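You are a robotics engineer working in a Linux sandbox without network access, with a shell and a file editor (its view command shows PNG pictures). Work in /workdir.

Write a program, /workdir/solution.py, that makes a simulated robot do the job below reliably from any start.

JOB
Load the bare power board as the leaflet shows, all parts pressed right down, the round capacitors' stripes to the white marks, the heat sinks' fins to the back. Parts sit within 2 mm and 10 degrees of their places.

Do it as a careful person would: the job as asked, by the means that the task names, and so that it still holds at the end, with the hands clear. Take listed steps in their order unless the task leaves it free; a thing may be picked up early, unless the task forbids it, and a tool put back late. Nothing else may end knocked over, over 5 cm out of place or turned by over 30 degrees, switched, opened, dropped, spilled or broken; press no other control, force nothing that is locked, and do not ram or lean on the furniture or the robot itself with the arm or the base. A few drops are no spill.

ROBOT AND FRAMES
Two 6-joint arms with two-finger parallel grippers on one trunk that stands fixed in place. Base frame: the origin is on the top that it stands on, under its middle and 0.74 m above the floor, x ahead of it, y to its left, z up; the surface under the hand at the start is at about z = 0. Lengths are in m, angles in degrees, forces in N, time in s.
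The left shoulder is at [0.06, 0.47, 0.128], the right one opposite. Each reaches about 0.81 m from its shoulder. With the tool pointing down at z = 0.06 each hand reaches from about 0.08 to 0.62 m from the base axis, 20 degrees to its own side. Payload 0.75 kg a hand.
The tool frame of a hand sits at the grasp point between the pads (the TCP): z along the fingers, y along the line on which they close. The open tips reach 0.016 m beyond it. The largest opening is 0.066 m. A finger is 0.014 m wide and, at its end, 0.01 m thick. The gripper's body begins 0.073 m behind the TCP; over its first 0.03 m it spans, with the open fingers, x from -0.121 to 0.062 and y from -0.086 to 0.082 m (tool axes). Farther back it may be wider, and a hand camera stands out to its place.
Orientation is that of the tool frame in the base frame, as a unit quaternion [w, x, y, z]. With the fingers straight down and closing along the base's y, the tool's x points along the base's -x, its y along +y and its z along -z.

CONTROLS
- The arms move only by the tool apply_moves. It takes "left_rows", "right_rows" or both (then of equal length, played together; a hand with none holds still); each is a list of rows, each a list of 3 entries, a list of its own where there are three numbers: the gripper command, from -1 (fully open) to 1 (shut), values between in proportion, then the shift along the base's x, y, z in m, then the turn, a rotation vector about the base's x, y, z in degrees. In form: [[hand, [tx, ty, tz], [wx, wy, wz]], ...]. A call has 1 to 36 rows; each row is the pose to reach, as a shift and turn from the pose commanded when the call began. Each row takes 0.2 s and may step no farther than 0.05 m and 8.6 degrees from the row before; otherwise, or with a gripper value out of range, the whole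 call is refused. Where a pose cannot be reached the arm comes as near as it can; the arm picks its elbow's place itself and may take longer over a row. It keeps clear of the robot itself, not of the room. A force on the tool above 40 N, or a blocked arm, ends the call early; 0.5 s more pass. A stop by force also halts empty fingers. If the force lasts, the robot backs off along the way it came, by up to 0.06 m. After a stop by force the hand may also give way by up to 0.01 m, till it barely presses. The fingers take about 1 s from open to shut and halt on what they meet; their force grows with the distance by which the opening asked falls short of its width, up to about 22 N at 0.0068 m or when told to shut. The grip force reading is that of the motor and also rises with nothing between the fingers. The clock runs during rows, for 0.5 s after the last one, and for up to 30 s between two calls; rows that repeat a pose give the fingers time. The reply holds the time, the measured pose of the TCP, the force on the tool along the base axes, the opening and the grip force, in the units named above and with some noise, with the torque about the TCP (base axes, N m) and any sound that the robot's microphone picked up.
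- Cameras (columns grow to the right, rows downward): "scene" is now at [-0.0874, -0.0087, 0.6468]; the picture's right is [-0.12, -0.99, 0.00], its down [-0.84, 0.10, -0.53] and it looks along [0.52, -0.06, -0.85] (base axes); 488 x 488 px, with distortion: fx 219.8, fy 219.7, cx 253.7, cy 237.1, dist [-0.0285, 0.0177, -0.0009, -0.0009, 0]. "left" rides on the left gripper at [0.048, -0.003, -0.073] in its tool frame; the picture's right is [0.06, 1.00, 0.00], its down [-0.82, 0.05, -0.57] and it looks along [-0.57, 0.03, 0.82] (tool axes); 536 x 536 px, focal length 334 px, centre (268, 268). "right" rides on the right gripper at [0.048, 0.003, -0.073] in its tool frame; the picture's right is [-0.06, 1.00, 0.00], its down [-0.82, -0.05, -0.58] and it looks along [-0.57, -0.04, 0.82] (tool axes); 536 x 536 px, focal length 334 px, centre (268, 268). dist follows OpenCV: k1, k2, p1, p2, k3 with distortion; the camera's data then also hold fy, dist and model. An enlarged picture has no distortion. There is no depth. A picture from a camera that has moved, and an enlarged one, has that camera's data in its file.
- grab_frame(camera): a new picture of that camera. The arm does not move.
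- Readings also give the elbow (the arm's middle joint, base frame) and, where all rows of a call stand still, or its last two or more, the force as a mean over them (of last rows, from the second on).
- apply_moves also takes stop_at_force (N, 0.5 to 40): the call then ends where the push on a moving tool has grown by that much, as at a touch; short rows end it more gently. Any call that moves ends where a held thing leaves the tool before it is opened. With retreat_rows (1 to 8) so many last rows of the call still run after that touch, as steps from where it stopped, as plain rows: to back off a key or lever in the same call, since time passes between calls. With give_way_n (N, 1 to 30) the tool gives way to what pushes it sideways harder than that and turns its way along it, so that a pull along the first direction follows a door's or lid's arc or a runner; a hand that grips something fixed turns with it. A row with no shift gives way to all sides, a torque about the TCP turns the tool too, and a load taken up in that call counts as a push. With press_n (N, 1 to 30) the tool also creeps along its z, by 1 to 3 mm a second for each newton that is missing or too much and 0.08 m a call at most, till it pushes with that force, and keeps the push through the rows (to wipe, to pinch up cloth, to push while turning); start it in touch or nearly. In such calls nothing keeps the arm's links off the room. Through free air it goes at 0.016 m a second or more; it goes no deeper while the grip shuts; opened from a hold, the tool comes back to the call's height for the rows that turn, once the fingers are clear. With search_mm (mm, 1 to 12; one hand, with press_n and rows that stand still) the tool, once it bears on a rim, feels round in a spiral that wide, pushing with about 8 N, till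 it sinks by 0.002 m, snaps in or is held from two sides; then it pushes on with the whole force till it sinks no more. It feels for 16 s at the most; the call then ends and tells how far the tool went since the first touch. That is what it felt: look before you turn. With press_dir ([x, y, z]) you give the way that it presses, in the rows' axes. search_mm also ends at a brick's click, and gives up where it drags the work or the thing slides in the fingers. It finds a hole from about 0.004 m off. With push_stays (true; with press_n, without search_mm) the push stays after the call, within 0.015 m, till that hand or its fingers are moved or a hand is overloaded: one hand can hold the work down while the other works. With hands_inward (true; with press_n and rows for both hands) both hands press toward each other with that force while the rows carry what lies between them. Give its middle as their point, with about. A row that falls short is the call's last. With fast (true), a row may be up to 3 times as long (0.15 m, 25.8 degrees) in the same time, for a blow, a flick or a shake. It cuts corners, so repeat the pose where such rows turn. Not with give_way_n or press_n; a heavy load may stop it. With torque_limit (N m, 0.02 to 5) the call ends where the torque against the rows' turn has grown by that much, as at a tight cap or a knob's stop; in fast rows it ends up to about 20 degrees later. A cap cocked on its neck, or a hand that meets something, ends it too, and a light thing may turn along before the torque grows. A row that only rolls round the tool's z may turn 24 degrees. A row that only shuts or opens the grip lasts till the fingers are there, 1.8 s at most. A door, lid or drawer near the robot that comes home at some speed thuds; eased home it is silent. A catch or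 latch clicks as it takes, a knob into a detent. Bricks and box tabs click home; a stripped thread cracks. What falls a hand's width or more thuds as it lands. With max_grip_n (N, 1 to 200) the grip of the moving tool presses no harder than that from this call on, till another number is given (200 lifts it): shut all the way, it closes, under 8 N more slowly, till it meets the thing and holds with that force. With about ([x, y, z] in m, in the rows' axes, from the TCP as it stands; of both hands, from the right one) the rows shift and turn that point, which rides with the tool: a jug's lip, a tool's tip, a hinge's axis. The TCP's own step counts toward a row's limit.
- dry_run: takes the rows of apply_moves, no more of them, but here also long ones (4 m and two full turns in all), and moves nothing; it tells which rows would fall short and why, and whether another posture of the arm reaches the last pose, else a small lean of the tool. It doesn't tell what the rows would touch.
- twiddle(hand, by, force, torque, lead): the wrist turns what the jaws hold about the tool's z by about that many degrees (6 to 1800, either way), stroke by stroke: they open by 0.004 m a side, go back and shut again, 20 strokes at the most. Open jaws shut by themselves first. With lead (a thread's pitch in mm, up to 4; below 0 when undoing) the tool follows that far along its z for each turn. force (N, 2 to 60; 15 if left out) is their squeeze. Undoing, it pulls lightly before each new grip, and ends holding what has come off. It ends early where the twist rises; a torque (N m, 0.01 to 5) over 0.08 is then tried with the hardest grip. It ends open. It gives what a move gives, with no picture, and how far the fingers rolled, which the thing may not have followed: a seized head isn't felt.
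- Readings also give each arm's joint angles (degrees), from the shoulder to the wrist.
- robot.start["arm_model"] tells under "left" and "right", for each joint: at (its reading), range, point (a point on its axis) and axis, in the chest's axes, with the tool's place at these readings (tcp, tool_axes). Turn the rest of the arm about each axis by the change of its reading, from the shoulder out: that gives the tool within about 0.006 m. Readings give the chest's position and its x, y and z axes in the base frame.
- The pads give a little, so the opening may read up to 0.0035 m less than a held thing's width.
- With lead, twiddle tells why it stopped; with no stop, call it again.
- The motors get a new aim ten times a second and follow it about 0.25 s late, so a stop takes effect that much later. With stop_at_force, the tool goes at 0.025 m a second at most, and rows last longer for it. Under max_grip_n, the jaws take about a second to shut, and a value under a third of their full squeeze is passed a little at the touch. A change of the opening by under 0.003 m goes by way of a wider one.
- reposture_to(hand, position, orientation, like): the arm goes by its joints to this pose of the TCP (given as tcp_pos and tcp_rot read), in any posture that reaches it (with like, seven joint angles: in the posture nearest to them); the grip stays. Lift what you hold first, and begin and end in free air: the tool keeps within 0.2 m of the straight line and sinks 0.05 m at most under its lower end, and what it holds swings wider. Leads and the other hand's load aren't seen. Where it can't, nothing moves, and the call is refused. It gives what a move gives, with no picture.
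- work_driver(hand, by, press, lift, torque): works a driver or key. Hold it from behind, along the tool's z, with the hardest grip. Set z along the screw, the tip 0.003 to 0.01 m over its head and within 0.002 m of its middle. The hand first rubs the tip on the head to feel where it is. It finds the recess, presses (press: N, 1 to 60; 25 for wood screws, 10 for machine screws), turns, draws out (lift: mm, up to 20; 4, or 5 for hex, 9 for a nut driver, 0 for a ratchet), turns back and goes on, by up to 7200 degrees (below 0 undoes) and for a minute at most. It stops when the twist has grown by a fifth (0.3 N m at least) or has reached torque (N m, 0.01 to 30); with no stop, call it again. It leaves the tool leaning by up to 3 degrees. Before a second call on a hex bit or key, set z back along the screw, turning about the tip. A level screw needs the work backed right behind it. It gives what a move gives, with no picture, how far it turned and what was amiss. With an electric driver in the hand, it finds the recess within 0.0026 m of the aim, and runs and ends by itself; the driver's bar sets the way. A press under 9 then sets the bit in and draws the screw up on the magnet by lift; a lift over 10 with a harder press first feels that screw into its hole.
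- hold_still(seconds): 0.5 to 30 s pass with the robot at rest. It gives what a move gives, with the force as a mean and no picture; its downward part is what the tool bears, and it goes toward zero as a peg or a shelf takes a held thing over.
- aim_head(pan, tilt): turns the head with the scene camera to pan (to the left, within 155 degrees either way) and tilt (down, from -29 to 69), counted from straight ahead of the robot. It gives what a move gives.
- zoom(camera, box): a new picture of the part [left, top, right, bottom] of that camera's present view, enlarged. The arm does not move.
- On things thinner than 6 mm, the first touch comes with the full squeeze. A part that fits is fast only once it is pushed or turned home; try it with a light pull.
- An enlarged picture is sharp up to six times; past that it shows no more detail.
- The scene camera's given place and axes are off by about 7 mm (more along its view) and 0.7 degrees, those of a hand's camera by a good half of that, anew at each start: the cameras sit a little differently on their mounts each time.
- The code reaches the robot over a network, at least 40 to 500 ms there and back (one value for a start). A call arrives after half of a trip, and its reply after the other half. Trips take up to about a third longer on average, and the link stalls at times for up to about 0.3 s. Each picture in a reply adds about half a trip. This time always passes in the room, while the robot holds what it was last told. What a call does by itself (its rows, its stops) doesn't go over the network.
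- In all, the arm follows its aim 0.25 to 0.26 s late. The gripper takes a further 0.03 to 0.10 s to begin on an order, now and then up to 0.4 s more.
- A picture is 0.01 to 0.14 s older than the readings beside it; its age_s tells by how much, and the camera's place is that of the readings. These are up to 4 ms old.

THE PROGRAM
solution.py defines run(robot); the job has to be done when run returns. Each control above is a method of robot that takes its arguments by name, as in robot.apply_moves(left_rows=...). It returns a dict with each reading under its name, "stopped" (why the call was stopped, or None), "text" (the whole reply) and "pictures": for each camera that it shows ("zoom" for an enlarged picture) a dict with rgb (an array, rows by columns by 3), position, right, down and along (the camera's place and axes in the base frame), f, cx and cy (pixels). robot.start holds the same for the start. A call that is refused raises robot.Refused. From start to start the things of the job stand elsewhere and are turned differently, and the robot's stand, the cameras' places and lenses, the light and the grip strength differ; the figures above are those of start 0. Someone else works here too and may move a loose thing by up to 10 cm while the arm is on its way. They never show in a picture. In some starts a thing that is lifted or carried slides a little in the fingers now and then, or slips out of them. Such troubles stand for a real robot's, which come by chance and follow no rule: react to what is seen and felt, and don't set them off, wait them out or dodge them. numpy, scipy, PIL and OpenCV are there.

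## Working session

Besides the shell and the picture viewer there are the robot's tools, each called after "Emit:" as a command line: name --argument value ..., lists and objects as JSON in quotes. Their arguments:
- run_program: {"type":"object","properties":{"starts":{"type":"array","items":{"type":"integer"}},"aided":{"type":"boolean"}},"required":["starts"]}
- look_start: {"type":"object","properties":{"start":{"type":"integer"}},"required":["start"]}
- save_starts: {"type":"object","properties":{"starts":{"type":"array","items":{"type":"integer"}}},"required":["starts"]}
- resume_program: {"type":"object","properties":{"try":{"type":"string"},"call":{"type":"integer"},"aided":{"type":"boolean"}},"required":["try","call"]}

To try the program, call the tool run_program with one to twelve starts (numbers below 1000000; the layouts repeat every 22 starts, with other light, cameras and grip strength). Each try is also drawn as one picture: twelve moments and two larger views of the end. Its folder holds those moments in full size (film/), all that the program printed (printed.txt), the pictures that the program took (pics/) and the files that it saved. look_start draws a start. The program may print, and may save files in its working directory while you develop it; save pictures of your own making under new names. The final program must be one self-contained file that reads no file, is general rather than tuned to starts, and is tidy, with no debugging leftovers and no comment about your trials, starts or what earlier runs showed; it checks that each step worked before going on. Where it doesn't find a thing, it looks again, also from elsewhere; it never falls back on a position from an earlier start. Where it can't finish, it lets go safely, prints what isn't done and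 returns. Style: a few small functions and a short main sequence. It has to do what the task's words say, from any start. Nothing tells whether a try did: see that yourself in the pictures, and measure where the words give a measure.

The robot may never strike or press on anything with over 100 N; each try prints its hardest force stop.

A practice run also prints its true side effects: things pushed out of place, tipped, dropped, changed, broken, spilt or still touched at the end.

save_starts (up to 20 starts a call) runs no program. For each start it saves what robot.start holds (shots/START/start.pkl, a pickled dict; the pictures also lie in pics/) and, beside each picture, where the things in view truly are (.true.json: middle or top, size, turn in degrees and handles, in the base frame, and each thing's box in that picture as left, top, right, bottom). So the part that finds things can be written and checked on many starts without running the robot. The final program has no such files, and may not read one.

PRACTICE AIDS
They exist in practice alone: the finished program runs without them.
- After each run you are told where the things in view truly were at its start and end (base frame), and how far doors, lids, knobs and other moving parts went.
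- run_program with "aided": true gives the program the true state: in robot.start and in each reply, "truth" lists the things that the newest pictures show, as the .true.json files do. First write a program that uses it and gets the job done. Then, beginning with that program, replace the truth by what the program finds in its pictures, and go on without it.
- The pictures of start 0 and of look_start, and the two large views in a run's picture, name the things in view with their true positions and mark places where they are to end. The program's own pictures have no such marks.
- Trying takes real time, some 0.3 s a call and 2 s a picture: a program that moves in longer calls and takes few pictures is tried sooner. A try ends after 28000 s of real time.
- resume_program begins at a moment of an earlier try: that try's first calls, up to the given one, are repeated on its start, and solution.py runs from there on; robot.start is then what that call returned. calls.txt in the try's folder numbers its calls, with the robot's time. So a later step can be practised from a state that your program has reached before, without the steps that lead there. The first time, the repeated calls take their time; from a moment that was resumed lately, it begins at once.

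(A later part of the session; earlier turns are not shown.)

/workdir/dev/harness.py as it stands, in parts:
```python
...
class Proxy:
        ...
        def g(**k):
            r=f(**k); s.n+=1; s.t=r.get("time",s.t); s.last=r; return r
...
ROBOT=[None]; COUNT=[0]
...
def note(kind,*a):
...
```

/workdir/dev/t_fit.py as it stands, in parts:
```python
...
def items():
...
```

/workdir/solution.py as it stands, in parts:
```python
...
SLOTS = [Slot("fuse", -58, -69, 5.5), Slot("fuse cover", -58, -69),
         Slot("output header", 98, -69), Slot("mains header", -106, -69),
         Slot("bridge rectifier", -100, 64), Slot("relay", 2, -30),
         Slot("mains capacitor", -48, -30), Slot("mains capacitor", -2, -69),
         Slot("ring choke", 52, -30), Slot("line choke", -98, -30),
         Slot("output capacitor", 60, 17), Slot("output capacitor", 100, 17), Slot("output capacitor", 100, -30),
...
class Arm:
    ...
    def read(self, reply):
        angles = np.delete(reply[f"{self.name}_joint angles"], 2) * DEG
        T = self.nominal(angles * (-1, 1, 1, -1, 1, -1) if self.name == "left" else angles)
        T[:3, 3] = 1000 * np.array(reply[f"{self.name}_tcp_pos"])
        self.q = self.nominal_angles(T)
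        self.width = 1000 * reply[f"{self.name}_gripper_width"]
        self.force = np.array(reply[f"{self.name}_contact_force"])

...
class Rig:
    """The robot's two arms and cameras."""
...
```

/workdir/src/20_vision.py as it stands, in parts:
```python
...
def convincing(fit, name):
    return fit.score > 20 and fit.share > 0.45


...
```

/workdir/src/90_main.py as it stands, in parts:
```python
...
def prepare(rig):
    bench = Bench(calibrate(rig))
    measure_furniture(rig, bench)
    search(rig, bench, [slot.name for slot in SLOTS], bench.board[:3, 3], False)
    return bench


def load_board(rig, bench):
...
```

```bash
cd /workdir; cat src/60_skills.py src/70_seat.py src/90_main.py dev/harness.py dev/build.py
```

```text
# ---------------------------------------------------------------- handling a part

class Lost(Trouble):
    """A part is not where it was thought to be."""

    def __init__(self, part, how):
        super().__init__(f"the {part.name} {how}")
        self.place = part.middle


def close_view(rig, bench, arm, part, unlike=None):
    """An enlarged picture of a part from a free line of sight, well apart from another one if given."""
    solids = bench.solids(part)
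    corners = apply(part.pose, part.shape.hull.corners)
    corners = corners[corners[:, 2] > part.middle[2]]
    sights = [s for s in downward_sights(48) if unlike is None or s @ unlike < np.cos(38 * DEG)]
    hidden = np.array([blocked(corners, part.middle - 150 * s, solids, 2).mean() for s in sights])
    visit(rig, arm, part.middle, (130, 175), np.array(sights)[hidden <= np.median(hidden)], bench.no_go)
    view = rig.look(arm, part.middle, 2 * part.shape.radius + 36)
    view.screens += [p.solid for p in bench.seated] + [s.at(bench.board) for s in HOLDER[1:]]
    return view


def examine(rig, bench, part):
    """Measures a loose part's pose from two sides."""
    arm, shape = nearest_arm(rig, part.middle), part.shape
    first = close_view(rig, bench, arm, part)
    part.pose = locate(shape, [first], part.middle, 14, [part.pose]).pose
    second = close_view(rig, bench, arm, part, unit(part.middle - first.eye))
    views, line = [first, second], unit(part.middle - first.eye)
    fit = locate(shape, views, part.middle, 8, [shift(along * line) @ part.pose for along in (-6, -3, 0, 3, 6)])
    note("examine", part, fit, views)
    if not convincing(fit, part.name):
        bench.loose.remove(part)
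        bench.mistakes.append(part.middle)
        raise Lost(part, "is not where it was seen")
    part.pose = fit.pose
    if part.name == "fuse":
        part.pose = part.pose @ levelling(part)


def seen_again(rig, arm, part):
    """The pose of a part that is already known well, as this arm's camera sees it now."""
    view = rig.look(arm, part.middle, 2 * part.shape.radius + 20)
    aside = facing(unit(part.middle - view.eye))[:, :2].T
    starts = [shift(move) @ part.pose for move in (0 * Z, *(3 * aside), *(-3 * aside))]
    fit = best_fit(part.shape, starts, [view], stiffness=trust(1.5, 1.5))
    note("again", part, fit, [view])
    return fit


def inspect(rig, arm):
    """Measures how the load lies between the fingers."""
    load = arm.load
    view = rig.look(arm, apply(arm.tool(), load.middle), 2 * load.shape.radius + 14).moved(inv(arm.tool()))
    starts = [turn(angle * DEG * Y, PAD) @ load.pose for angle in (0, -12, 12)]
    fit = best_fit(load.shape, starts, [view], stiffness=trust((4, 10, 4), (3, 0.7, 3)))
    note("inspect", load, fit, [view])
    load.pose = fit.pose


def reach(rig, arm, goal, opening):
    """Slides the fingers round a part; goal() gives the tool's pose."""
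    arm.opening = min(opening, WIDEST)
    rig.step(arm, goal() @ shift(-18 * Z))
    rig.settle(arm, goal() @ shift(-14 * Z), 1.3, 2)
    rig.settle(arm, goal(), 1.0, 3)


def pinch(rig, arm, name, goal, hold):
    """Shuts the fingers on a part and gives it as a load, squared up between them."""
    rig.grip(arm, 0)
    note("pinch", name, arm.width, hold.widths[0], inv(arm.tool()) @ goal)
    if not max(hold.widths[0] - 5, 1.2) < arm.width < hold.spans[0] + 2:
        raise Trouble(f"the fingers missed the {name}")
    slip = inv(arm.tool()) @ goal
    slip = shift((apply(slip, PAD) - PAD) * (1, 0, 1)) @ turn(rotvec(slip) * Y, PAD)
    return Part(name, slip @ inv(hold.poses[0]))


def pick(rig, bench, part, arm, hold):
    slack = picking_costs(bench, arm, hold, part)[1][0]
    arm.opening = WIDEST
    bring(rig, arm, arm.solve(part.pose @ hold.poses[0] @ shift(-STANDOFF * Z)), bench.no_go)
    fit = seen_again(rig, arm, part)
    if fit.share < 0.4:
        raise Trouble(f"the {part.name} has moved")
    part.pose, goal = fit.pose, fit.pose @ hold.poses[0]
    reach(rig, arm, lambda: goal, hold.spans[0] + 2 * slack)
    arm.load = pinch(rig, arm, part.name, goal, hold)
    bench.loose.remove(part)
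    rig.step(arm, shift(STANDOFF * Z) @ arm.tool())
    inspect(rig, arm)


def carried(arm):
    """An arm's load as it lies in the room."""
    return Part(arm.load.name, arm.tool() @ arm.load.pose)


def hand_over(rig, bench, giver, hold, meeting):
    taker = rig.other(giver)
    taker.opening = min(hold.spans[0] + 24, WIDEST)
    travel(rig, dict(zip((giver, taker), meeting)), bench.no_go)
    rig.grip(giver, 0)
    inspect(rig, giver)
    correction = seen_again(rig, taker, carried(giver)).pose @ inv(carried(giver).pose)

    def goal():
        return correction @ carried(giver).pose @ hold.poses[0]

    reach(rig, taker, goal, hold.spans[0] + 7)
    taker.load = pinch(rig, taker, giver.load.name, goal(), hold)
    let_go(rig, giver, present_hold(giver).spans[0] + 6)
    inspect(rig, taker)


def set_down(rig, bench, arm):
    """Lays the load on a free piece of foam, in the hand's handiest attitude."""
    load, hold = arm.load, present_hold(arm)
    spots = np.concatenate([grid(foam.corners.mean(0), 30, 3, FOAM_TOP).reshape(-1, 3) for foam in bench.foams])
    room = clearance(spots, [part.solid for part in bench.loose], 70)
    options = []
    for (spot, free), heading in product(zip(spots, room), np.arange(8) * np.pi / 4):
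        T = pose(spin(2, heading) @ DOWNWARD) @ load.pose
        T = shift(spot - apply(T, load.shape.middle)) @ laid_flat(load.shape, T)
        lowest = np.r_[apply(T, load.shape.corners), apply(T @ inv(load.pose), hand_points(arm.gap))][:, 2].min()
        T = shift((FOAM_TOP + 1 - lowest) * Z) @ T
        q = arm.solve(T @ inv(load.pose))
        options.append((strain(q) + effort(arm, q) / 5 - free / 10, T))
    T = min(options, key=lambda option: option[0])[1]
    bring(rig, arm, arm.solve(shift(STANDOFF * Z) @ T @ inv(load.pose)), bench.no_go)
    rig.step(arm, T @ inv(load.pose))
    bench.loose.append(carried(arm))
    let_go(rig, arm, hold.spans[0] + 10)


def let_go(rig, arm, opening):
    arm.load = None
    rig.grip(arm, opening)
    rig.step(arm, arm.tool() @ shift(-STANDOFF * Z))
# ---------------------------------------------------------------- seating a part

ENTRY = {"fuse": 6.0, "fuse cover": 10.0}


def check_board(rig, bench, arm):
    """Refits the board's pose as this arm's camera sees it now."""
    view = rig.look(arm)
    view.screens += [part.solid for part in bench.seated + ([carried(arm)] if arm.load else [])]
    fit = fit_print(bench.board, view, (2.5, 2, 1.5, 1, 1), trust((0.1, 0.1, 0.3), (1, 1, 0.4)))
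    note("print", fit.score, fit.share, inv(bench.board) @ fit.pose)
    if fit.score > 20:
        bench.board = board_pose(*fit.pose[:2, 3], heading_of(fit.pose))


def feel_round(rig, arm, T, radius, push):
    """Slides the load in a spiral about a pose while pushing down, so that it drops in where it fits."""
    share = np.sqrt(np.linspace(0, 1, int(radius ** 2 * 3) + 10))
    moves = radius * share[:, None] * spin(2, share * radius * 2 * np.pi / 1.1)[:, :, 0]
    rig.play({arm: arm.nominal(arm.aims_along(arm.solve(shift(moves) @ T), -push * Z))})


def insert(rig, bench, arm, slot):
    """Guides the load into its slot, presses it home and lets go."""
    twin = twins(arm.load.shape)[seating_costs(bench, arm, present_hold(arm), slot)[:, 0].argmin()]
    entry = ENTRY.get(slot.name, PIN)

    def above(height):
        return shift(height * Z) @ bench.seat(slot) @ twin @ inv(arm.load.pose)

    def height():
        return apply(inv(bench.seat(slot)), carried(arm).pose[:3, 3])[2]

    bring(rig, arm, arm.solve(above(48)), bench.no_go)
    check_board(rig, bench, arm)
    inspect(rig, arm)
    for radius in (2.0, 3.0, 3.5):
        rig.step(arm, above(entry + 5))
        rig.settle(arm, above(entry + 1.5), (0.5, 0.5, 1.3), 5)
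        note("above", inv(bench.seat(slot) @ twin) @ carried(arm).pose)
        rig.step(arm, above(entry - 1), -8 * Z)
        note("down", inv(bench.seat(slot) @ twin) @ carried(arm).pose, arm.force)
        if height() > entry - 3:
            feel_round(rig, arm, above(height()), radius, 7)
            note("felt", inv(bench.seat(slot) @ twin) @ carried(arm).pose, arm.force)
        if height() > entry - 3:
            rig.step(arm, arm.tool(), -15 * Z)
            note("pushed", inv(bench.seat(slot) @ twin) @ carried(arm).pose, arm.force)
        inspect(rig, arm)
        if height() < entry - 3:
            break
    else:
        raise Trouble(f"the {slot.name} did not go in")
    rig.step(arm, above(-1), -24 * Z)
    note("home", inv(bench.seat(slot) @ twin) @ carried(arm).pose, arm.force, arm.width)
    inspect(rig, arm)
    part = carried(arm)
    let_go(rig, arm, present_hold(arm).spans[0] + 5)
    note("seated", inv(bench.seat(slot) @ twin) @ seen_again(rig, arm, part).pose)
    bench.filled.append(slot)
# ---------------------------------------------------------------- the job

def fetch(rig, bench, ways, near):
    """Finds a part for the slot and picks it up; gives the arm that holds it."""
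    name = ways.slot.name
    search(rig, bench, [name], near, True)
    parts = [part for part in bench.loose if part.name == name]
    if not parts:
        bench.mistakes = []
        raise Trouble(f"no {name} was found")
    part = min(parts, key=lambda part: plan_pick(rig, bench, part, ways)[0]) if len(parts) > 1 else parts[0]
    examine(rig, bench, part)
    cost, arm, hold = plan_pick(rig, bench, part, ways)
    if arm is None:
        raise Unreachable(f"there is no room to grasp the {name}")
    note("pick", name, cost, arm.name, part.pose[2, :3], hold.poses[0][:3, 1], hold.poses[0][:3, 2], apply(hold.poses[0], PAD))
    pick(rig, bench, part, arm, hold)
    return arm


def fill(rig, bench, slot, near):
    """One try at getting a part into a slot."""
    ways = Ways(rig, bench, slot)
    arm = next((arm for arm in rig.arms if arm.load), None) or fetch(rig, bench, ways, near)
    for _ in range(3):
        plan = plan_handover(rig, bench, arm, ways)
        if plan is None:
            break
        note("pass", plan[0].costs[0], plan[0].poses[0][:3, 1], plan[0].poses[0][:3, 2], apply(plan[0].poses[0], PAD), plan[1][0] / DEG, plan[1][1] / DEG)
        hand_over(rig, bench, arm, *plan)
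        arm = rig.other(arm)
    insert(rig, bench, arm, slot)


def recover(rig, bench, trouble):
    """Frees the hands after a step has failed; gives the place at which to look first."""
    place = getattr(trouble, "place", bench.board[:3, 3])
    for arm in sorted(rig.arms, key=lambda arm: arm.load is not None):
        if arm.load and arm.width < 2:
            place, arm.load = carried(arm).middle, None
        if not arm.load and arm.opening < 1:
            rig.grip(arm, arm.width + 8)
        if clearance(arm.points(arm.q), bench.no_go + rig.other(arm).solids()).min() < 10:
            rig.step(arm, arm.tool() @ shift(-STANDOFF * Z))
    for arm in rig.arms:
        if arm.load and isinstance(trouble, Unreachable):
            set_down(rig, bench, arm)
    return place


def prepare(rig):
    bench = Bench(calibrate(rig))
    measure_furniture(rig, bench)
    search(rig, bench, [slot.name for slot in SLOTS], bench.board[:3, 3], False)
    return bench


def load_board(rig, bench):
    for slot in SLOTS[len(bench.filled):]:
        near = bench.board[:3, 3]
        for _ in range(4):
            note("checkpoint", rig, bench)
            try:
                fill(rig, bench, slot, near)
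                break
            except Trouble as trouble:
                print(trouble)
                near = recover(rig, bench, trouble)
        else:
            print("not done:", slot)


def run(robot):
    rig = Rig(robot)
    load_board(rig, prepare(rig))
# ---- dev harness
import pickle, time as _time, os, traceback
np.set_printoptions(precision=2, suppress=True, linewidth=170)
class Proxy:
    def __init__(s, robot): s._r=robot; s.n=0; s.t=robot.start.get("time",0); s.last=None; s.Refused=robot.Refused; s.start=robot.start
    def __getattr__(s, name):
        f=getattr(s._r,name)
        def g(**k):
            r=f(**k); s.n+=1; s.t=r.get("time",s.t); s.last=r; return r
        return g
def arm_state(a):
    d=dict(a.__dict__); d['load']=None if a.load is None else (a.load.name,a.load.pose); return d
def restore_rig(robot, states):
    rig=Rig.__new__(Rig); rig.robot=robot; rig.heard=''; rig.arms=[]
    for d in states:
        a=Arm.__new__(Arm); a.__dict__.update(d); rig.arms.append(a)
        if a.load: a.load=Part(*a.load)
    return rig
def pk(v): return (v.rgb, v.focal, v.centre, v.camera, [(s.corners, s.planes) for s in v.screens])
ROBOT=[None]; COUNT=[0]
def overlay(view,items,text=''):
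    im=view.rgb[...,::-1].copy()
    for shape,T in items:
        p,t,w=shown_edges(shape,T,view)
        for q,ww in zip(view.project(apply(T,p)),w):
            cv2.circle(im,(int(q[0]*16),int(q[1]*16)),16,(0,255,0) if ww>0.45 else (255,0,255),-1,cv2.LINE_AA,4)
    cv2.putText(im,text,(5,22),0,0.7,(0,0,255),2)
    return im
def fmt(x):
    if isinstance(x,np.ndarray) and x.shape==(4,4): return fmt(x[:3,3])+fmt(rotvec(x)/DEG)
    if isinstance(x,np.ndarray): return '('+' '.join('%.1f'%v for v in x.ravel())+')'
    return '%.2f'%x if isinstance(x,(float,np.floating)) else str(x)
def note(kind,*a):
    r=ROBOT[0]; head='%d %.0f %s'%(r.n,r.t,kind) if r else kind
    if kind=='checkpoint':
        rig,b=a; d=dict(board=b.board,mat=b.mat,lshift=b.leaflet.corners[:,1].mean()-b.mat[1,3],filled=[SLOTS.index(s) for s in b.filled],loose=[(p.name,p.pose) for p in b.loose],mistakes=b.mistakes)
        os.makedirs('ck',exist_ok=True); pickle.dump((d,[arm_state(x) for x in rig.arms]),open('ck/%d.pkl'%r.n,'wb')); print(head,'==== filled',len(b.filled),'loose',len(b.loose),'cpu %.0f'%_time.process_time(),flush=True)
    elif len(a)==3 and isinstance(a[1],Fit):
        part,fit,views=a; d=fit.pose@inv(part.pose)
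        print(head,part.name,'%.0f %.2f'%fit[:2],'at',fmt(apply(fit.pose,part.shape.middle)),'moved',fmt(apply(d,part.middle)-part.middle),fmt(rotvec(d)/DEG),flush=True)
        os.makedirs('dbg',exist_ok=True)
        for k,v in enumerate(views):
            COUNT[0]+=1; name='dbg/%04d_%s'%(COUNT[0],kind)
            cv2.imwrite(name+'.jpg',overlay(v,[(part.shape,fit.pose)],'%d %s %.0f %.2f'%(r.n if r else 0,kind,*fit[:2])))
            pickle.dump((getattr(part,'name',''),part.pose,fit.pose,(cv2.imencode('.jpg',v.rgb,[1,97])[1],)+pk(v)[1:]),open(name+'.pkl','wb'))
    else: print(head,*map(fmt,a),flush=True)
def start_from(robot,path):
    robot=ROBOT[0]=Proxy(robot); board,st=pickle.load(open(path,'rb')); rig=restore_rig(robot,st)
    for a in rig.arms: a.checks=np.full(6,4.)
    return rig,Bench(board)
def bench_from(d):
    b=Bench(d['board']); b.furnish(d['mat'][:2,3],d['lshift']); b.filled=[SLOTS[i] for i in d['filled']]; b.loose=[Part(*p) for p in d['loose']]; b.mistakes=d['mistakes']; return b
def resume_from(robot,run,n):
    robot=ROBOT[0]=Proxy(robot); robot.n=n; d,st=pickle.load(open(glob.glob(f'/workdir/runs/{run}*/ck/{n}.pkl')[0],'rb'))
    return restore_rig(robot,st),bench_from(d)
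import glob
if 'run' in globals():
    _run=run
    def run(robot):
        ROBOT[0]=Proxy(robot); _run(ROBOT[0])
import glob,sys,re
fs=sorted(glob.glob('/workdir/src/*.py'))
txt='\n\n'.join(open(f).read() for f in fs)
if len(sys.argv)==1: txt=re.sub(r'(?m)^ *note\(.*\n','',txt)
for extra in sys.argv[1:]: txt+='\n\n'+open(extra).read()
compile(txt,'solution.py','exec')
open('/workdir/solution.py','w').write(txt); print(len(txt.splitlines()),'lines')
```

```bash
cd /workdir && python3 - <<'E'
p='src/20_vision.py'; s=open(p).read()
s=s.replace('''    return fit.score > 20 and fit.share > 0.45
''','''    return fit.score > 10 and fit.share > 0.55 if name == "fuse" else fit.score > 20 and fit.share > 0.45
''')
open(p,'w').write(s)
p='src/90_main.py'; s=open(p).read()
s=s.replace("def load_board(rig, bench):\n    for slot in SLOTS[len(bench.filled):]:","def load_board(rig, bench, slots=SLOTS):\n    for slot in slots:")
open(p,'w').write(s)
p='dev/harness.py'; s=open(p).read()
s=s.replace("        def g(**k):\n","        def g(**k):\n            if os.path.exists('/workdir/STOP') or os.path.exists('STOP'): raise SystemExit('stopped by hand')\n")
s+='''
START=int(os.getcwd().split('start')[-1]) if 'start' in os.getcwd() else None
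'''
open(p,'w').write(s)
E
cat > dev/exp4.py <<'E'
PLAN={0:[0,1,2,3],3:[4,5,6,8],6:[9,10,13,14],12:[15,17,0,1]}
def run(robot):
    robot=ROBOT[0]=Proxy(robot); rig=Rig(robot); bench=prepare(rig)
    print('known',sorted(Counter(p.name for p in bench.loose).items()))
    load_board(rig,bench,[SLOTS[i] for i in PLAN[START]])
    note('checkpoint',rig,bench)
    print('\\n'*30)
E
sed -i "s/'\\\\\\\\n'/'\\\\n'/" dev/exp4.py; cat dev/exp4.py; python3 dev/build.py dev/harness.py dev/exp4.py; python3 -m pyflakes solution.py 2>&1 | head
```

```text
PLAN={0:[0,1,2,3],3:[4,5,6,8],6:[9,10,13,14],12:[15,17,0,1]}
def run(robot):
    robot=ROBOT[0]=Proxy(robot); rig=Rig(robot); bench=prepare(rig)
    print('known',sorted(Counter(p.name for p in bench.loose).items()))
    load_board(rig,bench,[SLOTS[i] for i in PLAN[START]])
    note('checkpoint',rig,bench)
    print('\n'*30)
2019 lines
python3.13: No module named pyflakes
```

Emit:
run_program --starts '[0,3,6,12]'

```text
start 0: the program ran to its end; ended at 1917 s after 638 calls; force stops 0; side effects: pb fuse is still touched; picture: runs/014_start0/film.png
truly, at the start (base frame, m): bare power board middle [0.35, -0.085, 0.026], turned -90.0 degrees; main transformer middle [0.278, 0.377, 0.02], turned 163.0 degrees; standby transformer middle [0.53, -0.374, 0.012], turned -120.0 degrees; output capacitor middle [0.35, -0.3, 0.025], turned -90.0 degrees; output capacitor middle [0.319, -0.559, 0.008], turned -6.0 degrees; output capacitor middle [0.35, 0.215, 0.025], turned -90.0 degrees; line choke middle [0.498, 0.4, 0.009], turned 140.0 degrees; ring choke middle [0.13, -0.312, 0.012], turned -128.0 degrees; mains capacitor middle [0.499, -0.306, 0.013], turned 78.0 degrees; mains capacitor middle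 [0.216, -0.301, 0.017], turned -74.0 degrees; relay middle [0.168, -0.342, 0.011], turned 64.0 degrees; bridge rectifier middle [0.322, 0.347, 0.01], turned 91.0 degrees; mains header middle [0.243, 0.353, 0.012], turned 75.0 degrees; output header middle [0.429, -0.548, 0.005], turned -160.0 degrees; heat sink middle [0.523, 0.245, 0.017], turned 97.0 degrees; heat sink middle [0.182, -0.422, 0.012], turned -72.0 degrees
truly, at the end (base frame, m): bare power board middle [0.35, -0.085, 0.026], turned -90.0 degrees; main transformer middle [0.278, 0.377, 0.02], turned 163.0 degrees; output capacitor middle [0.35, -0.3, 0.025], turned -90.0 degrees; output capacitor middle [0.35, 0.215, 0.025], turned -90.0 degrees; line choke middle [0.498, 0.4, 0.009], turned 140.0 degrees; ring choke middle [0.13, -0.312, 0.012], turned -128.0 degrees; mains capacitor middle [0.216, -0.301, 0.017], turned -74.0 degrees; relay middle [0.168, -0.342, 0.011], turned 64.0 degrees; bridge rectifier middle [0.322, 0.347, 0.01], turned 91.0 degrees; mains header middle [0.243, 0.353, 0.012], turned 75.0 degrees; heat sink middle [0.523, 0.245, 0.017], turned 97.0 degrees; heat sink middle [0.182, -0.422, 0.012], turned -72.0 degrees; reservoir capacitor middle [0.207, 0.077, 0.02], turned 23.0 degrees; reservoir capacitor middle [0.167, 0.264, 0.012], turned 160.0 degrees; ceramic fuse middle [0.35, 0.166, 0.128], turned -30.0 degrees; job board middle [0.35, -0.085, 0.008], turned -90.0 degrees
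fuse 0.10 10.00 (-0.3 -1.2 0.6)(0.5 -0.2 0.0)
the fingers missed the fuse
575 1839 checkpoint ==== filled 0 loose 31 cpu 1119
575 1839 pass 3.44 (-0.0 -1.0 0.0) (-0.0 0.0 -1.0) (0.0 0.0 8.5) (-25.5 16.8 98.5 -47.8 78.3 -72.2) (67.3 28.1 73.8 -7.5 28.1 106.1)
578 1842 inspect fuse 30 0.75 at (-3.5 0.6 13.2) moved (0.0 -0.0 -0.0) (0.0 0.0 0.0)
579 1842 again fuse 3 0.47 at (343.5 170.7 124.6) moved (-0.2 3.8 2.8) (-0.4 -0.8 0.7)
585 1851 pinch fuse 0.10 10.00 (0.1 -0.0 0.9)(0.6 0.1 0.2)
the fingers missed the fuse
not done: Slot(name='output header', x=98, y=-69, z=0.0)
587 1854 checkpoint ==== filled 0 loose 31 cpu 1120
587 1854 pass 3.49 (-0.0 -1.0 0.0) (-0.0 0.0 -1.0) (0.0 0.0 8.5) (-25.5 16.8 98.5 -47.8 78.3 -72.2) (67.3 28.1 73.7 -7.5 28.2 106.1)
590 1857 inspect fuse 30 0.75 at (-3.5 0.6 13.2) moved (0.0 -0.0 -0.0) (0.0 -0.0 -0.0)
591 1857 again fuse 5 0.51 at (343.1 170.9 125.1) moved (-0.2 3.8 3.0) (-0.5 -0.9 0.7)
598 1867 pinch fuse 0.00 10.00 (0.9 -1.2 0.4)(0.6 0.1 0.0)
the fingers missed the fuse
600 1870 checkpoint ==== filled 0 loose 31 cpu 1121
600 1870 pass 3.49 (-0.0 -1.0 0.0) (-0.0 0.0 -1.0) (0.0 0.0 8.5) (-25.5 16.8 98.5 -47.8 78.3 -72.2) (67.3 28.1 73.7 -7.5 28.2 106.1)
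603 1873 inspect fuse 31 0.76 at (-3.5 0.6 13.2) moved (-0.0 -0.0 0.0) (0.0 -0.0 0.0)
604 1873 again fuse 3 0.47 at (344.1 170.4 122.5) moved (-0.1 3.5 2.7) (-0.4 -0.8 0.7)
610 1882 pinch fuse 0.00 10.00 (-0.9 -0.0 0.4)(0.5 -0.1 0.3)
the fingers missed the fuse
612 1885 checkpoint ==== filled 0 loose 31 cpu 1122
612 1885 pass 3.49 (-0.0 -1.0 0.0) (-0.0 0.0 -1.0) (0.0 0.0 8.5) (-25.5 16.8 98.5 -47.8 78.3 -72.2) (67.3 28.1 73.8 -7.6 28.1 106.1)
615 1888 inspect fuse 29 0.74 at (-3.5 0.6 13.2) moved (0.0 0.0 -0.0) (0.0 0.0 0.0)
616 1888 again fuse 3 0.47 at (342.8 169.9 124.5) moved (-0.4 3.8 2.7) (-0.4 -0.8 0.7)
623 1898 pinch fuse 0.00 10.00 (-1.3 -1.2 0.6)(0.3 -0.3 0.2)
the fingers missed the fuse
625 1901 checkpoint ==== filled 0 loose 31 cpu 1122
625 1901 pass 3.49 (-0.0 -1.0 0.0) (-0.0 0.0 -1.0) (0.0 0.0 8.5) (-25.5 16.8 98.5 -47.8 78.3 -72.2) (67.3 28.1 73.7 -7.6 28.2 106.1)
628 1904 inspect fuse 31 0.76 at (-3.5 0.6 13.2) moved (-0.0 -0.0 0.0) (0.0 0.0 -0.0)
629 1904 again fuse 8 0.54 at (344.3 170.0 126.0) moved (-0.1 3.6 2.8) (-0.4 -0.8 0.7)
636 1913 pinch fuse 0.00 10.00 (0.3 0.4 -0.0)(0.5 -0.0 0.2)
the fingers missed the fuse
not done: Slot(name='mains header', x=-106, y=-69, z=0.0)
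638 1916 checkpoint ==== filled 0 loose 31 cpu 1123

start 3: the program ran to its end; ended at 1803 s after 689 calls; force stops 1, the hardest at 40 N; side effects: pb film1 is still touched; screen cloth is still touched; picture: runs/014_start3/film.png
truly, at the start (base frame, m): bare power board middle [0.35, -0.035, 0.026], turned -90.0 degrees; main transformer middle [0.46, 0.443, 0.017], turned -5.0 degrees; standby transformer middle [0.209, -0.261, 0.019], turned -144.0 degrees; output capacitor middle [0.27, -0.188, 0.015], turned 95.0 degrees; output capacitor middle [0.35, -0.42, 0.025], turned -90.0 degrees; output capacitor middle [0.35, 0.265, 0.025], turned -90.0 degrees; line choke middle [0.138, 0.149, 0.009], turned 38.0 degrees; ring choke middle [0.454, -0.492, 0.011], turned 38.0 degrees; mains capacitor middle [0.445, -0.25, 0.022], turned -90.0 degrees; mains capacitor middle [0.165, -0.22, 0.006], turned 118.0 degrees; relay middle [0.378, -0.197, 0.015], turned -154.0 degrees; bridge rectifier middle [0.13, 0.116, 0.003], turned 132.0 degrees; mains header middle [0.167, 0.033, 0.005], turned 7.0 degrees; output header middle [0.353, -0.479, 0.012], turned 41.0 degrees; heat sink middle [0.499, 0.236, 0.022], turned -15.0 degrees; heat sink middle [0.197, -0.471, 0.022], turned -101.0 degrees
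truly, at the end (base frame, m): bare power board middle [0.35, -0.034, 0.026], turned -90.0 degrees; main transformer middle [0.46, 0.443, 0.017], turned -5.0 degrees; standby transformer middle [0.209, -0.261, 0.019], turned -144.0 degrees; output capacitor middle [0.35, 0.265, 0.025], turned -90.0 degrees; line choke middle [0.138, 0.149, 0.009], turned 40.0 degrees; mains capacitor middle [0.32, 0.012, 0.044], turned -90.0 degrees; mains capacitor middle [0.317, -0.09, 0.102], turned -90.0 degrees; relay middle [0.32, -0.038, 0.043], turned 90.0 degrees; mains header middle [0.167, 0.033, 0.005], turned 7.0 degrees; heat sink middle [0.499, 0.236, 0.022], turned -15.0 degrees; heat sink middle [0.197, -0.471, 0.022], turned -101.0 degrees; reservoir capacitor middle [0.274, 0.127, 0.022], turned -179.0 degrees; reservoir capacitor middle [0.311, 0.431, 0.012], turned -172.0 degrees; fuse cover middle [0.301, 0.225, 0.022], turned 127.0 degrees; job board middle [0.35, -0.035, 0.008], turned -90.0 degrees; yellow cloth middle [0.212, 0.591, 0.018]
nt ==== filled 2 loose 29 cpu 897
625 1698 print 421.42 0.91 (-0.1 0.3 0.3)(0.1 0.0 0.0)
626 1698 inspect mains capacitor 47 0.86 at (6.4 -0.5 21.5) moved (-0.0 -0.0 0.0) (-0.1 0.4 -0.1)
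628 1701 above (-0.2 0.3 7.1)(0.2 0.1 0.1)
629 1702 down (-1.1 0.3 4.0)(0.2 0.3 -0.1) (-0.4 2.2 13.3)
630 1707 felt (0.6 -0.4 4.0)(0.2 0.1 0.1) (-5.5 -6.8 6.3)
631 1708 pushed (0.6 -0.3 4.1)(0.3 0.3 0.1) (-2.7 -3.9 5.0)
632 1708 inspect mains capacitor 44 0.85 at (6.5 -0.5 21.4) moved (0.1 -0.0 -0.1) (0.2 -0.5 -0.1)
638 1715 above (0.0 -1.3 6.5)(0.0 -0.0 -0.3)
639 1716 down (-1.5 -0.3 4.3)(0.2 0.3 0.2) (0.3 0.7 4.7)
641 1725 felt (-1.6 0.9 4.1)(0.1 -0.0 -0.0) (-4.7 -5.7 6.7)
642 1726 pushed (-1.5 0.8 4.1)(0.2 0.1 -0.0) (3.4 3.5 11.0)
643 1726 inspect mains capacitor 41 0.82 at (6.5 -0.5 21.4) moved (-0.0 -0.0 -0.1) (0.2 0.8 -0.1)
647 1731 above (0.4 -0.2 6.5)(0.1 0.0 -0.1)
648 1732 down (-1.7 1.3 4.3)(0.1 0.4 -0.0) (2.1 2.8 9.0)
650 1743 felt (2.3 -1.5 3.9)(0.5 0.4 -0.2) (-3.7 -6.1 6.6)
651 1744 pushed (2.3 -1.5 3.9)(0.3 0.5 -0.4) (0.2 0.5 7.1)
652 1744 inspect mains capacitor 43 0.84 at (6.6 -0.5 21.2) moved (0.1 0.0 -0.2) (-0.4 0.1 0.1)
the ring choke did not go in
653 1746 checkpoint ==== filled 2 loose 29 cpu 898
655 1748 print 429.78 0.92 (0.1 -0.0 0.1)(0.1 -0.0 0.0)
656 1748 inspect mains capacitor 44 0.86 at (6.5 -0.6 21.2) moved (-0.0 -0.1 -0.0) (0.3 -0.0 0.4)
662 1756 above (1.2 0.1 7.0)(0.1 -0.2 0.0)
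663 1757 down (0.1 0.5 3.9)(0.1 0.0 0.1) (-2.0 -1.4 13.0)
664 1762 felt (-0.4 0.4 4.0)(0.2 0.4 0.4) (-5.9 -7.2 6.5)
665 1763 pushed (-0.7 0.6 4.1)(0.3 0.5 0.5) (-2.1 -3.3 5.7)
666 1763 inspect mains capacitor 40 0.82 at (6.5 -0.5 21.1) moved (-0.0 0.0 -0.1) (0.1 -0.0 -0.6)
672 1770 above (-0.0 -0.5 6.0)(0.1 0.0 -0.2)
673 1771 down (-0.8 -0.9 4.1)(-0.0 0.3 -0.1) (-0.6 -0.4 5.9)
675 1780 felt (-0.3 2.1 4.4)(0.1 0.0 0.2) (-6.1 -7.0 6.5)
676 1781 pushed (-0.5 2.1 4.4)(0.3 0.2 0.0) (-2.1 -2.7 5.3)
677 1781 inspect mains capacitor 42 0.84 at (6.5 -0.5 21.1) moved (-0.0 -0.0 -0.0) (0.0 0.3 -0.1)
683 1787 above (-0.0 -0.7 7.0)(-0.0 -0.0 -0.2)
684 1788 down (-1.0 -0.0 3.8)(0.1 0.3 0.3) (-0.9 -0.9 12.3)
686 1799 felt (2.6 -1.1 3.8)(0.6 0.4 0.2) (-4.8 -5.6 7.6)
687 1800 pushed (2.7 -1.0 3.8)(0.5 0.5 0.1) (-3.2 -2.6 7.7)
688 1800 inspect mains capacitor 43 0.84 at (6.5 -0.5 20.7) moved (0.0 0.0 -0.3) (-0.4 -0.2 0.3)
the ring choke did not go in
not done: Slot(name='ring choke', x=52, y=-30, z=0.0)
689 1803 checkpoint ==== filled 2 loose 29 cpu 898

start 6: the program ran to its end; ended at 1379 s after 435 calls; force stops 0; side effects: none; picture: runs/014_start6/film.png
truly, at the start (base frame, m): bare power board middle [0.35, -0.185, 0.026], turned -90.0 degrees; main transformer middle [0.152, 0.103, 0.016], turned -102.0 degrees; standby transformer middle [0.489, -0.285, 0.019], turned 157.0 degrees; output capacitor middle [0.231, -0.352, 0.015], turned 30.0 degrees; output capacitor middle [0.35, -0.57, 0.025], turned -90.0 degrees; output capacitor middle [0.35, 0.115, 0.025], turned -90.0 degrees; line choke middle [0.547, 0.257, 0.013], turned -2.0 degrees; mains capacitor middle [0.454, -0.343, 0.015], turned -2.0 degrees; mains capacitor middle [0.208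, -0.451, 0.013], turned 32.0 degrees; relay middle [0.477, -0.168, 0.018], turned 123.0 degrees; bridge rectifier middle [0.5, -0.104, 0.01], turned 115.0 degrees; mains header middle [0.402, 0.29, 0.005], turned -133.0 degrees; output header middle [0.306, -0.621, 0.012], turned -39.0 degrees; heat sink middle [0.447, 0.115, 0.028], turned -90.0 degrees; heat sink middle [0.195, -0.591, 0.015], turned -16.0 degrees; reservoir capacitor middle [0.153, 0.017, 0.012], turned 0.0 degrees
truly, at the end (base frame, m): bare power board middle [0.35, -0.185, 0.026], turned -90.0 degrees; main transformer middle [0.367, -0.193, 0.05], turned -90.0 degrees; standby transformer middle [0.281, -0.232, 0.045], turned 90.0 degrees; output capacitor middle [0.367, -0.247, 0.047], turned -91.0 degrees; output capacitor middle [0.35, 0.115, 0.025], turned -90.0 degrees; line choke middle [0.32, -0.089, 0.047], turned -90.0 degrees; mains capacitor middle [0.454, -0.343, 0.015], turned -2.0 degrees; mains capacitor middle [0.208, -0.451, 0.013], turned 32.0 degrees; relay middle [0.477, -0.168, 0.018], turned 123.0 degrees; bridge rectifier middle [0.5, -0.104, 0.01], turned 115.0 degrees; mains header middle [0.402, 0.29, 0.005], turned -133.0 degrees; output header middle [0.306, -0.621, 0.012], turned -39.0 degrees; heat sink middle [0.447, 0.115, 0.028], turned -90.0 degrees; heat sink middle [0.195, -0.591, 0.015], turned -16.0 degrees; reservoir capacitor middle [0.153, 0.017, 0.012], turned 0.0 degrees; reservoir capacitor middle [0.152, 0.173, 0.012], turned 92.0 degrees
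9) moved (-1.4 0.3 -0.3) (0.2 0.1 -0.0)
376 1304 print 272.82 0.92 (0.2 0.0 -0.0)(-0.0 0.0 -0.0)
377 1304 inspect standby transformer 68 0.71 at (1.5 0.4 13.4) moved (0.3 0.0 -0.6) (0.2 -2.1 0.1)
383 1310 above (0.2 0.3 6.4)(-0.1 0.1 -0.2)
384 1311 down (-0.4 -0.9 1.9)(-0.4 -0.1 -0.0) (2.2 3.4 4.4)
385 1311 inspect standby transformer 72 0.75 at (1.5 0.4 13.5) moved (-0.1 -0.0 0.2) (0.0 -0.0 0.0)
386 1312 home (-0.3 -1.3 0.4)(-0.2 0.1 0.1) (0.7 1.5 26.5) 17.10
387 1312 inspect standby transformer 70 0.75 at (1.3 0.4 13.4) moved (-0.2 0.0 -0.1) (0.1 -1.4 -0.1)
390 1315 again standby transformer 99 0.81 at (276.0 -234.9 49.0) moved (0.2 -0.3 0.7) (-0.1 -0.3 -0.1)
390 1315 seated (0.2 0.0 1.5)(0.1 1.5 0.0)
390 1315 checkpoint ==== filled 3 loose 29 cpu 983
394 1325 examine main transformer 222 0.69 at (147.7 103.0 17.0) moved (0.1 -0.4 -0.5) (0.1 0.1 -0.2)
394 1325 pick main transformer 4.32 left (-0.0 -1.0 -0.1) (1.0 -0.0 0.0) (0.0 1.0 -0.0) (-0.0 -0.5 14.9)
396 1334 again main transformer 116 0.71 at (147.2 103.2 17.4) moved (-0.5 0.2 0.4) (-0.1 -1.2 -0.0)
402 1341 pinch main transformer 39.10 40.00 (0.6 -0.4 -0.0)(0.2 -0.2 -0.1)
404 1342 inspect main transformer 113 0.72 at (3.4 0.4 13.8) moved (-0.5 0.4 0.8) (0.2 -0.1 0.1)
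404 1342 pass 3.52 (0.0 1.0 0.0) (0.0 0.0 -1.0) (-0.0 -0.0 17.5) (-30.4 19.8 89.7 -33.7 85.8 -63.9) (75.8 31.8 69.0 -41.4 37.5 -32.1)
408 1352 inspect main transformer 134 0.76 at (3.4 0.4 13.9) moved (-0.0 0.0 0.0) (-0.1 0.0 -0.0)
409 1352 again main transformer 134 0.79 at (341.0 160.5 126.9) moved (-0.6 -1.6 1.1) (-0.4 1.4 0.5)
416 1360 pinch main transformer 29.90 30.00 (1.0 0.3 0.3)(-0.2 0.4 0.0)
419 1363 inspect main transformer 112 0.73 at (3.1 0.4 17.3) moved (-1.5 0.4 2.1) (-0.0 -0.4 -0.1)
421 1367 print 365.84 0.96 (-0.2 0.2 -0.1)(-0.0 0.0 0.0)
422 1367 inspect main transformer 113 0.75 at (3.1 0.4 17.2) moved (0.0 0.0 -0.1) (-0.0 0.2 -0.0)
428 1373 above (0.6 -0.1 6.8)(0.0 0.0 0.1)
429 1374 down (0.0 1.3 1.1)(0.2 0.1 -0.0) (-0.2 -0.8 3.0)
430 1374 inspect main transformer 102 0.75 at (3.0 0.4 17.2) moved (-0.0 -0.0 -0.0) (0.1 -0.3 0.0)
431 1375 home (-0.0 1.3 0.4)(0.2 -0.1 -0.0) (-3.5 -3.5 22.0) 29.90
432 1375 inspect main transformer 101 0.75 at (3.0 0.4 17.1) moved (-0.1 -0.0 -0.1) (0.3 -1.1 -0.0)
435 1378 again main transformer 128 0.79 at (362.2 -196.7 54.3) moved (-0.2 -0.4 1.0) (0.5 -0.0 -0.0)
435 1378 seated (-0.5 0.2 1.9)(-0.1 -1.7 0.1)
435 1378 checkpoint ==== filled 4 loose 28 cpu 994

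start 12: the program ran to its end; ended at 363 s after 126 calls; force stops 0; side effects: none; picture: runs/014_start12/film.png
truly, at the start (base frame, m): bare power board middle [0.3, 0.165, 0.026], turned -90.0 degrees; main transformer middle [0.488, 0.584, 0.017], turned -3.0 degrees; standby transformer middle [0.115, -0.025, 0.01], turned 126.0 degrees; output capacitor middle [0.3, -0.05, 0.025], turned -90.0 degrees; output capacitor middle [0.225, -0.268, 0.015], turned -98.0 degrees; output capacitor middle [0.3, 0.465, 0.025], turned -90.0 degrees; line choke middle [0.382, 0.439, 0.025], turned -104.0 degrees; ring choke middle [0.438, -0.308, 0.013], turned -125.0 degrees; mains capacitor middle [0.481, -0.111, 0.006], turned -137.0 degrees; mains capacitor middle [0.205, -0.05, 0.022], turned -90.0 degrees; relay middle [0.452, -0.039, 0.018], turned 138.0 degrees; bridge rectifier middle [0.428, 0.162, 0.01], turned 88.0 degrees; mains header middle [0.093, 0.21, 0.005], turned -112.0 degrees; output header middle [0.445, 0.087, 0.012], turned 27.0 degrees; heat sink middle [0.457, 0.443, 0.021], turned 147.0 degrees; heat sink middle [0.13, -0.106, 0.012], turned -142.0 degrees
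truly, at the end (base frame, m): bare power board middle [0.3, 0.165, 0.026], turned -90.0 degrees; main transformer middle [0.488, 0.584, 0.017], turned -3.0 degrees; standby transformer middle [0.115, -0.025, 0.01], turned 126.0 degrees; output capacitor middle [0.3, -0.05, 0.025], turned -90.0 degrees; output capacitor middle [0.225, -0.268, 0.015], turned -98.0 degrees; output capacitor middle [0.3, 0.465, 0.025], turned -90.0 degrees; line choke middle [0.382, 0.439, 0.025], turned -104.0 degrees; ring choke middle [0.438, -0.308, 0.013], turned -125.0 degrees; mains capacitor middle [0.481, -0.111, 0.006], turned -137.0 degrees; mains capacitor middle [0.205, -0.05, 0.022], turned -90.0 degrees; relay middle [0.452, -0.039, 0.018], turned 138.0 degrees; bridge rectifier middle [0.428, 0.162, 0.01], turned 88.0 degrees; mains header middle [0.093, 0.21, 0.005], turned -112.0 degrees; output header middle [0.445, 0.087, 0.012], turned 27.0 degrees; heat sink middle [0.457, 0.443, 0.021], turned 147.0 degrees; heat sink middle [0.13, -0.106, 0.012], turned -142.0 degrees
ns capacitor 6 0.31 at (108.8 653.5 21.4) moved (-0.0 -0.0 0.0) (0.0 -0.0 -0.0)
92 262 spot heat sink 200 0.71 at (127.3 -103.9 8.9) moved (-0.0 0.0 -0.0) (-0.0 -0.0 0.0)
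95 268 spot bridge rectifier 23 0.65 at (213.7 69.4 11.1) moved (-0.0 -0.0 0.0) (-0.0 -0.0 0.0)
103 290 spot output header 21 0.50 at (227.8 305.0 12.4) moved (0.0 0.0 -0.0) (-0.0 -0.0 0.0)
106 302 spot heat sink 4 0.40 at (227.8 341.1 11.4) moved (-0.0 0.0 -0.0) (0.0 0.0 -0.0)
107 302 spot heat sink 32 0.50 at (-139.5 431.5 21.7) moved (-0.0 0.0 0.0) (0.0 -0.0 -0.0)
110 319 spot reservoir capacitor 38 0.71 at (202.3 585.0 25.9) moved (-0.0 -0.0 -0.0) (-0.0 0.0 -0.0)
known [('bridge rectifier', 2), ('fuse', 1), ('fuse cover', 1), ('heat sink', 3), ('line choke', 1), ('main transformer', 1), ('mains capacitor', 2), ('mains header', 1), ('output capacitor', 3), ('output header', 4), ('relay', 1), ('reservoir capacitor', 2), ('ring choke', 1), ('standby transformer', 1)]
110 319 checkpoint ==== filled 0 loose 24 cpu 216
the left arm did not arrive
111 331 checkpoint ==== filled 0 loose 24 cpu 218
the left arm did not arrive
112 333 checkpoint ==== filled 0 loose 24 cpu 218
the left arm did not arrive
113 335 checkpoint ==== filled 0 loose 24 cpu 218
the left arm did not arrive
not done: Slot(name='heat sink', x=-37, y=64, z=0.0)
114 336 checkpoint ==== filled 0 loose 24 cpu 219
the left arm did not arrive
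115 342 checkpoint ==== filled 0 loose 24 cpu 223
the left arm did not arrive
116 343 checkpoint ==== filled 0 loose 24 cpu 223
the left arm did not arrive
117 345 checkpoint ==== filled 0 loose 24 cpu 223
the left arm did not arrive
not done: Slot(name='reservoir capacitor', x=-100, y=17, z=0.0)
118 346 checkpoint ==== filled 0 loose 24 cpu 224
the left arm did not arrive
119 350 checkpoint ==== filled 0 loose 24 cpu 225
the left arm did not arrive
120 352 checkpoint ==== filled 0 loose 24 cpu 225
the left arm did not arrive
121 354 checkpoint ==== filled 0 loose 24 cpu 226
the left arm did not arrive
not done: Slot(name='fuse', x=-58, y=-69, z=5.5)
122 355 checkpoint ==== filled 0 loose 24 cpu 226
the left arm did not arrive
123 359 checkpoint ==== filled 0 loose 24 cpu 227
the left arm did not arrive
124 360 checkpoint ==== filled 0 loose 24 cpu 227
the left arm did not arrive
125 362 checkpoint ==== filled 0 loose 24 cpu 227
the left arm did not arrive
not done: Slot(name='fuse cover', x=-58, y=-69, z=0.0)
126 363 checkpoint ==== filled 0 loose 24 cpu 227
```

```bash
cd /workdir/runs; grep -v " spot " 014_start0/printed.txt | cut -c1-190 | head -60; grep -c " spot " 014_start*/printed.txt
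```

```text
33 75 calibrated (0.2 0.2 0.2 0.1 0.1 0.2 0.1 0.3 0.2 0.2 0.2 0.5 0.6 0.1) (346.0 -86.1 37.5)(0.0 0.0 -89.8) (-0.5 0.0 -0.2 0.4 0.4 0.3 -1.4 1.0 0.8 -0.8 -0.2 -1.8 0.1 0.2 -0.0 -0.2 -0.0 0.3
39 86 furniture (346.0 -84.1) 30
known [('bridge rectifier', 2), ('fuse', 2), ('heat sink', 6), ('line choke', 1), ('main transformer', 1), ('mains capacitor', 2), ('mains header', 1), ('output capacitor', 3), ('output head
338 1434 checkpoint ==== filled 0 loose 32 cpu 1103
342 1453 examine fuse 40 0.63 at (391.4 -307.0 18.3) moved (0.1 0.5 -1.0) (32.3 -28.4 -11.8)
342 1453 pick fuse 4.37 right (-0.0 1.0 0.0) (0.0 -0.0 -1.0) (0.0 -1.0 0.0) (-0.0 2.5 0.0)
344 1461 again fuse 31 0.73 at (391.4 -307.3 17.6) moved (-0.0 -0.3 -0.6) (0.1 0.2 -0.1)
348 1467 pinch fuse 5.20 6.10 (0.1 -0.8 -0.8)(-0.2 0.2 0.3)
350 1469 inspect fuse 3 0.66 at (3.7 0.1 13.7) moved (0.2 0.1 -0.6) (0.1 1.6 0.4)
352 1474 print 111.63 0.97 (-0.2 0.6 0.1)(0.0 0.0 0.0)
353 1474 inspect fuse 10 0.79 at (4.0 0.2 12.8) moved (0.3 0.1 -0.9) (-0.0 1.2 -0.2)
358 1481 above (0.1 6.3 0.0)(-0.1 0.0 -0.0)
359 1482 down (0.8 5.7 -0.1)(-0.1 0.0 0.2) (2.5 2.7 13.4)
360 1487 felt (-0.6 5.8 -0.0)(-0.0 -0.1 0.0) (-3.5 -5.4 4.5)
361 1488 pushed (-0.5 5.8 -0.0)(-0.1 -0.1 0.1) (1.3 2.0 8.2)
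362 1488 inspect fuse 13 0.79 at (4.2 0.3 12.0) moved (0.2 0.1 -0.7) (-0.0 -0.0 -0.0)
365 1492 above (0.1 6.7 -0.1)(-0.1 0.0 0.2)
366 1493 down (0.3 6.6 -0.1)(-0.0 0.0 0.1) (-4.6 -7.8 7.0)
368 1502 felt (-1.3 6.5 -0.1)(-0.3 -0.1 0.2) (1.5 1.8 -2.0)
369 1503 pushed (-1.4 6.4 -0.2)(-0.3 -0.1 0.2) (0.3 0.2 6.5)
370 1503 inspect fuse 13 0.79 at (4.3 0.3 11.7) moved (0.1 0.0 -0.3) (-0.0 0.6 -0.0)
375 1509 above (0.4 6.9 -0.1)(0.0 -0.1 0.1)
376 1510 down (0.4 6.6 -0.0)(-0.2 0.0 0.2) (1.0 3.8 15.1)
378 1521 felt (3.3 6.6 0.8)(0.1 -0.2 0.2) (-4.0 -9.5 5.5)
379 1522 pushed (3.5 6.6 0.9)(0.1 -0.2 0.2) (3.3 4.1 12.2)
380 1522 inspect fuse 13 0.82 at (4.4 0.3 11.6) moved (0.1 0.0 -0.2) (-0.1 0.2 0.0)
the fuse did not go in
381 1524 checkpoint ==== filled 0 loose 31 cpu 1108
383 1526 print 101.92 0.97 (-0.2 0.1 0.1)(0.0 0.0 -0.0)
384 1526 inspect fuse 10 0.77 at (4.2 0.3 12.2) moved (-0.2 -0.0 0.7) (-0.1 -1.6 -0.1)
390 1534 above (1.0 8.3 0.3)(-0.1 0.1 0.2)
391 1536 down (0.8 6.2 -0.1)(-0.2 0.1 0.4) (-1.8 -2.1 10.9)
392 1541 felt (-0.9 6.2 -0.1)(-0.1 -0.0 0.2) (-4.8 -8.1 4.1)
393 1542 pushed (-0.9 6.2 -0.1)(-0.0 -0.0 0.1) (2.7 6.0 9.3)
394 1542 inspect fuse 13 0.78 at (4.3 0.3 11.8) moved (0.1 0.0 -0.4) (-0.0 1.3 0.1)
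397 1546 above (-0.1 6.7 0.0)(0.0 0.0 -0.0)
398 1547 down (0.7 6.2 -0.1)(-0.2 -0.0 0.4) (1.8 3.0 16.0)
400 1556 felt (-2.3 6.4 -0.0)(-0.2 0.0 0.2) (2.2 4.6 -0.9)
401 1557 pushed (-2.4 6.3 -0.1)(-0.2 0.0 0.2) (3.4 5.2 7.1)
402 1557 inspect fuse 12 0.79 at (4.3 0.3 11.8) moved (0.0 0.0 -0.1) (-0.1 0.2 -0.1)
404 1560 above (0.2 8.2 0.2)(-0.0 -0.4 0.1)
405 1561 down (0.6 6.5 0.2)(-0.1 -0.2 0.2) (1.4 4.2 15.0)
407 1572 felt (2.5 6.8 0.3)(0.1 0.1 0.0) (-4.2 -8.1 5.7)
408 1573 pushed (2.6 6.8 0.3)(0.1 0.1 0.0) (3.2 5.4 8.0)
409 1573 inspect fuse 13 0.81 at (4.4 0.3 11.6) moved (0.1 0.0 -0.2) (-0.1 0.2 0.1)
the fuse did not go in
410 1575 checkpoint ==== filled 0 loose 31 cpu 1109
412 1577 print 102.41 0.99 (0.1 -0.1 -0.1)(0.0 -0.0 0.0)
413 1577 inspect fuse 11 0.77 at (4.2 0.3 12.2) moved (-0.2 -0.0 0.7) (-0.0 -1.8 -0.1)
419 1585 above (0.4 7.4 0.2)(-0.2 0.1 0.1)
420 1586 down (0.3 6.2 0.0)(0.1 0.1 0.2) (2.1 2.9 14.2)
421 1591 felt (-1.5 6.5 0.2)(-0.1 0.3 -0.2) (-4.9 -8.9 5.4)
422 1592 pushed (-1.5 6.4 0.2)(-0.1 0.3 -0.2) (1.7 3.3 8.1)
423 1592 inspect fuse 14 0.79 at (4.2 0.3 12.0) moved (0.1 0.0 -0.3) (-0.1 1.2 0.1)
427 1597 above (-0.3 6.9 0.1)(0.1 -0.2 -0.0)
428 1598 down (-0.0 6.3 0.2)(0.0 -0.2 0.1) (1.7 3.7 14.3)
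430 1607 felt (-2.5 6.2 0.0)(-0.2 0.1 0.1) (1.2 4.6 -1.2)
431 1608 pushed (-2.5 6.1 -0.1)(-0.2 0.1 0.1) (1.9 3.6 6.2)
432 1608 inspect fuse 12 0.79 at (4.3 0.3 11.8) moved (0.1 0.0 -0.2) (-0.1 0.3 -0.0)
438 1615 above (-0.1 7.7 -0.1)(0.0 -0.0 0.0)
014_start0/printed.txt:122
014_start12/printed.txt:32
014_start3/printed.txt:88
014_start6/printed.txt:96
```

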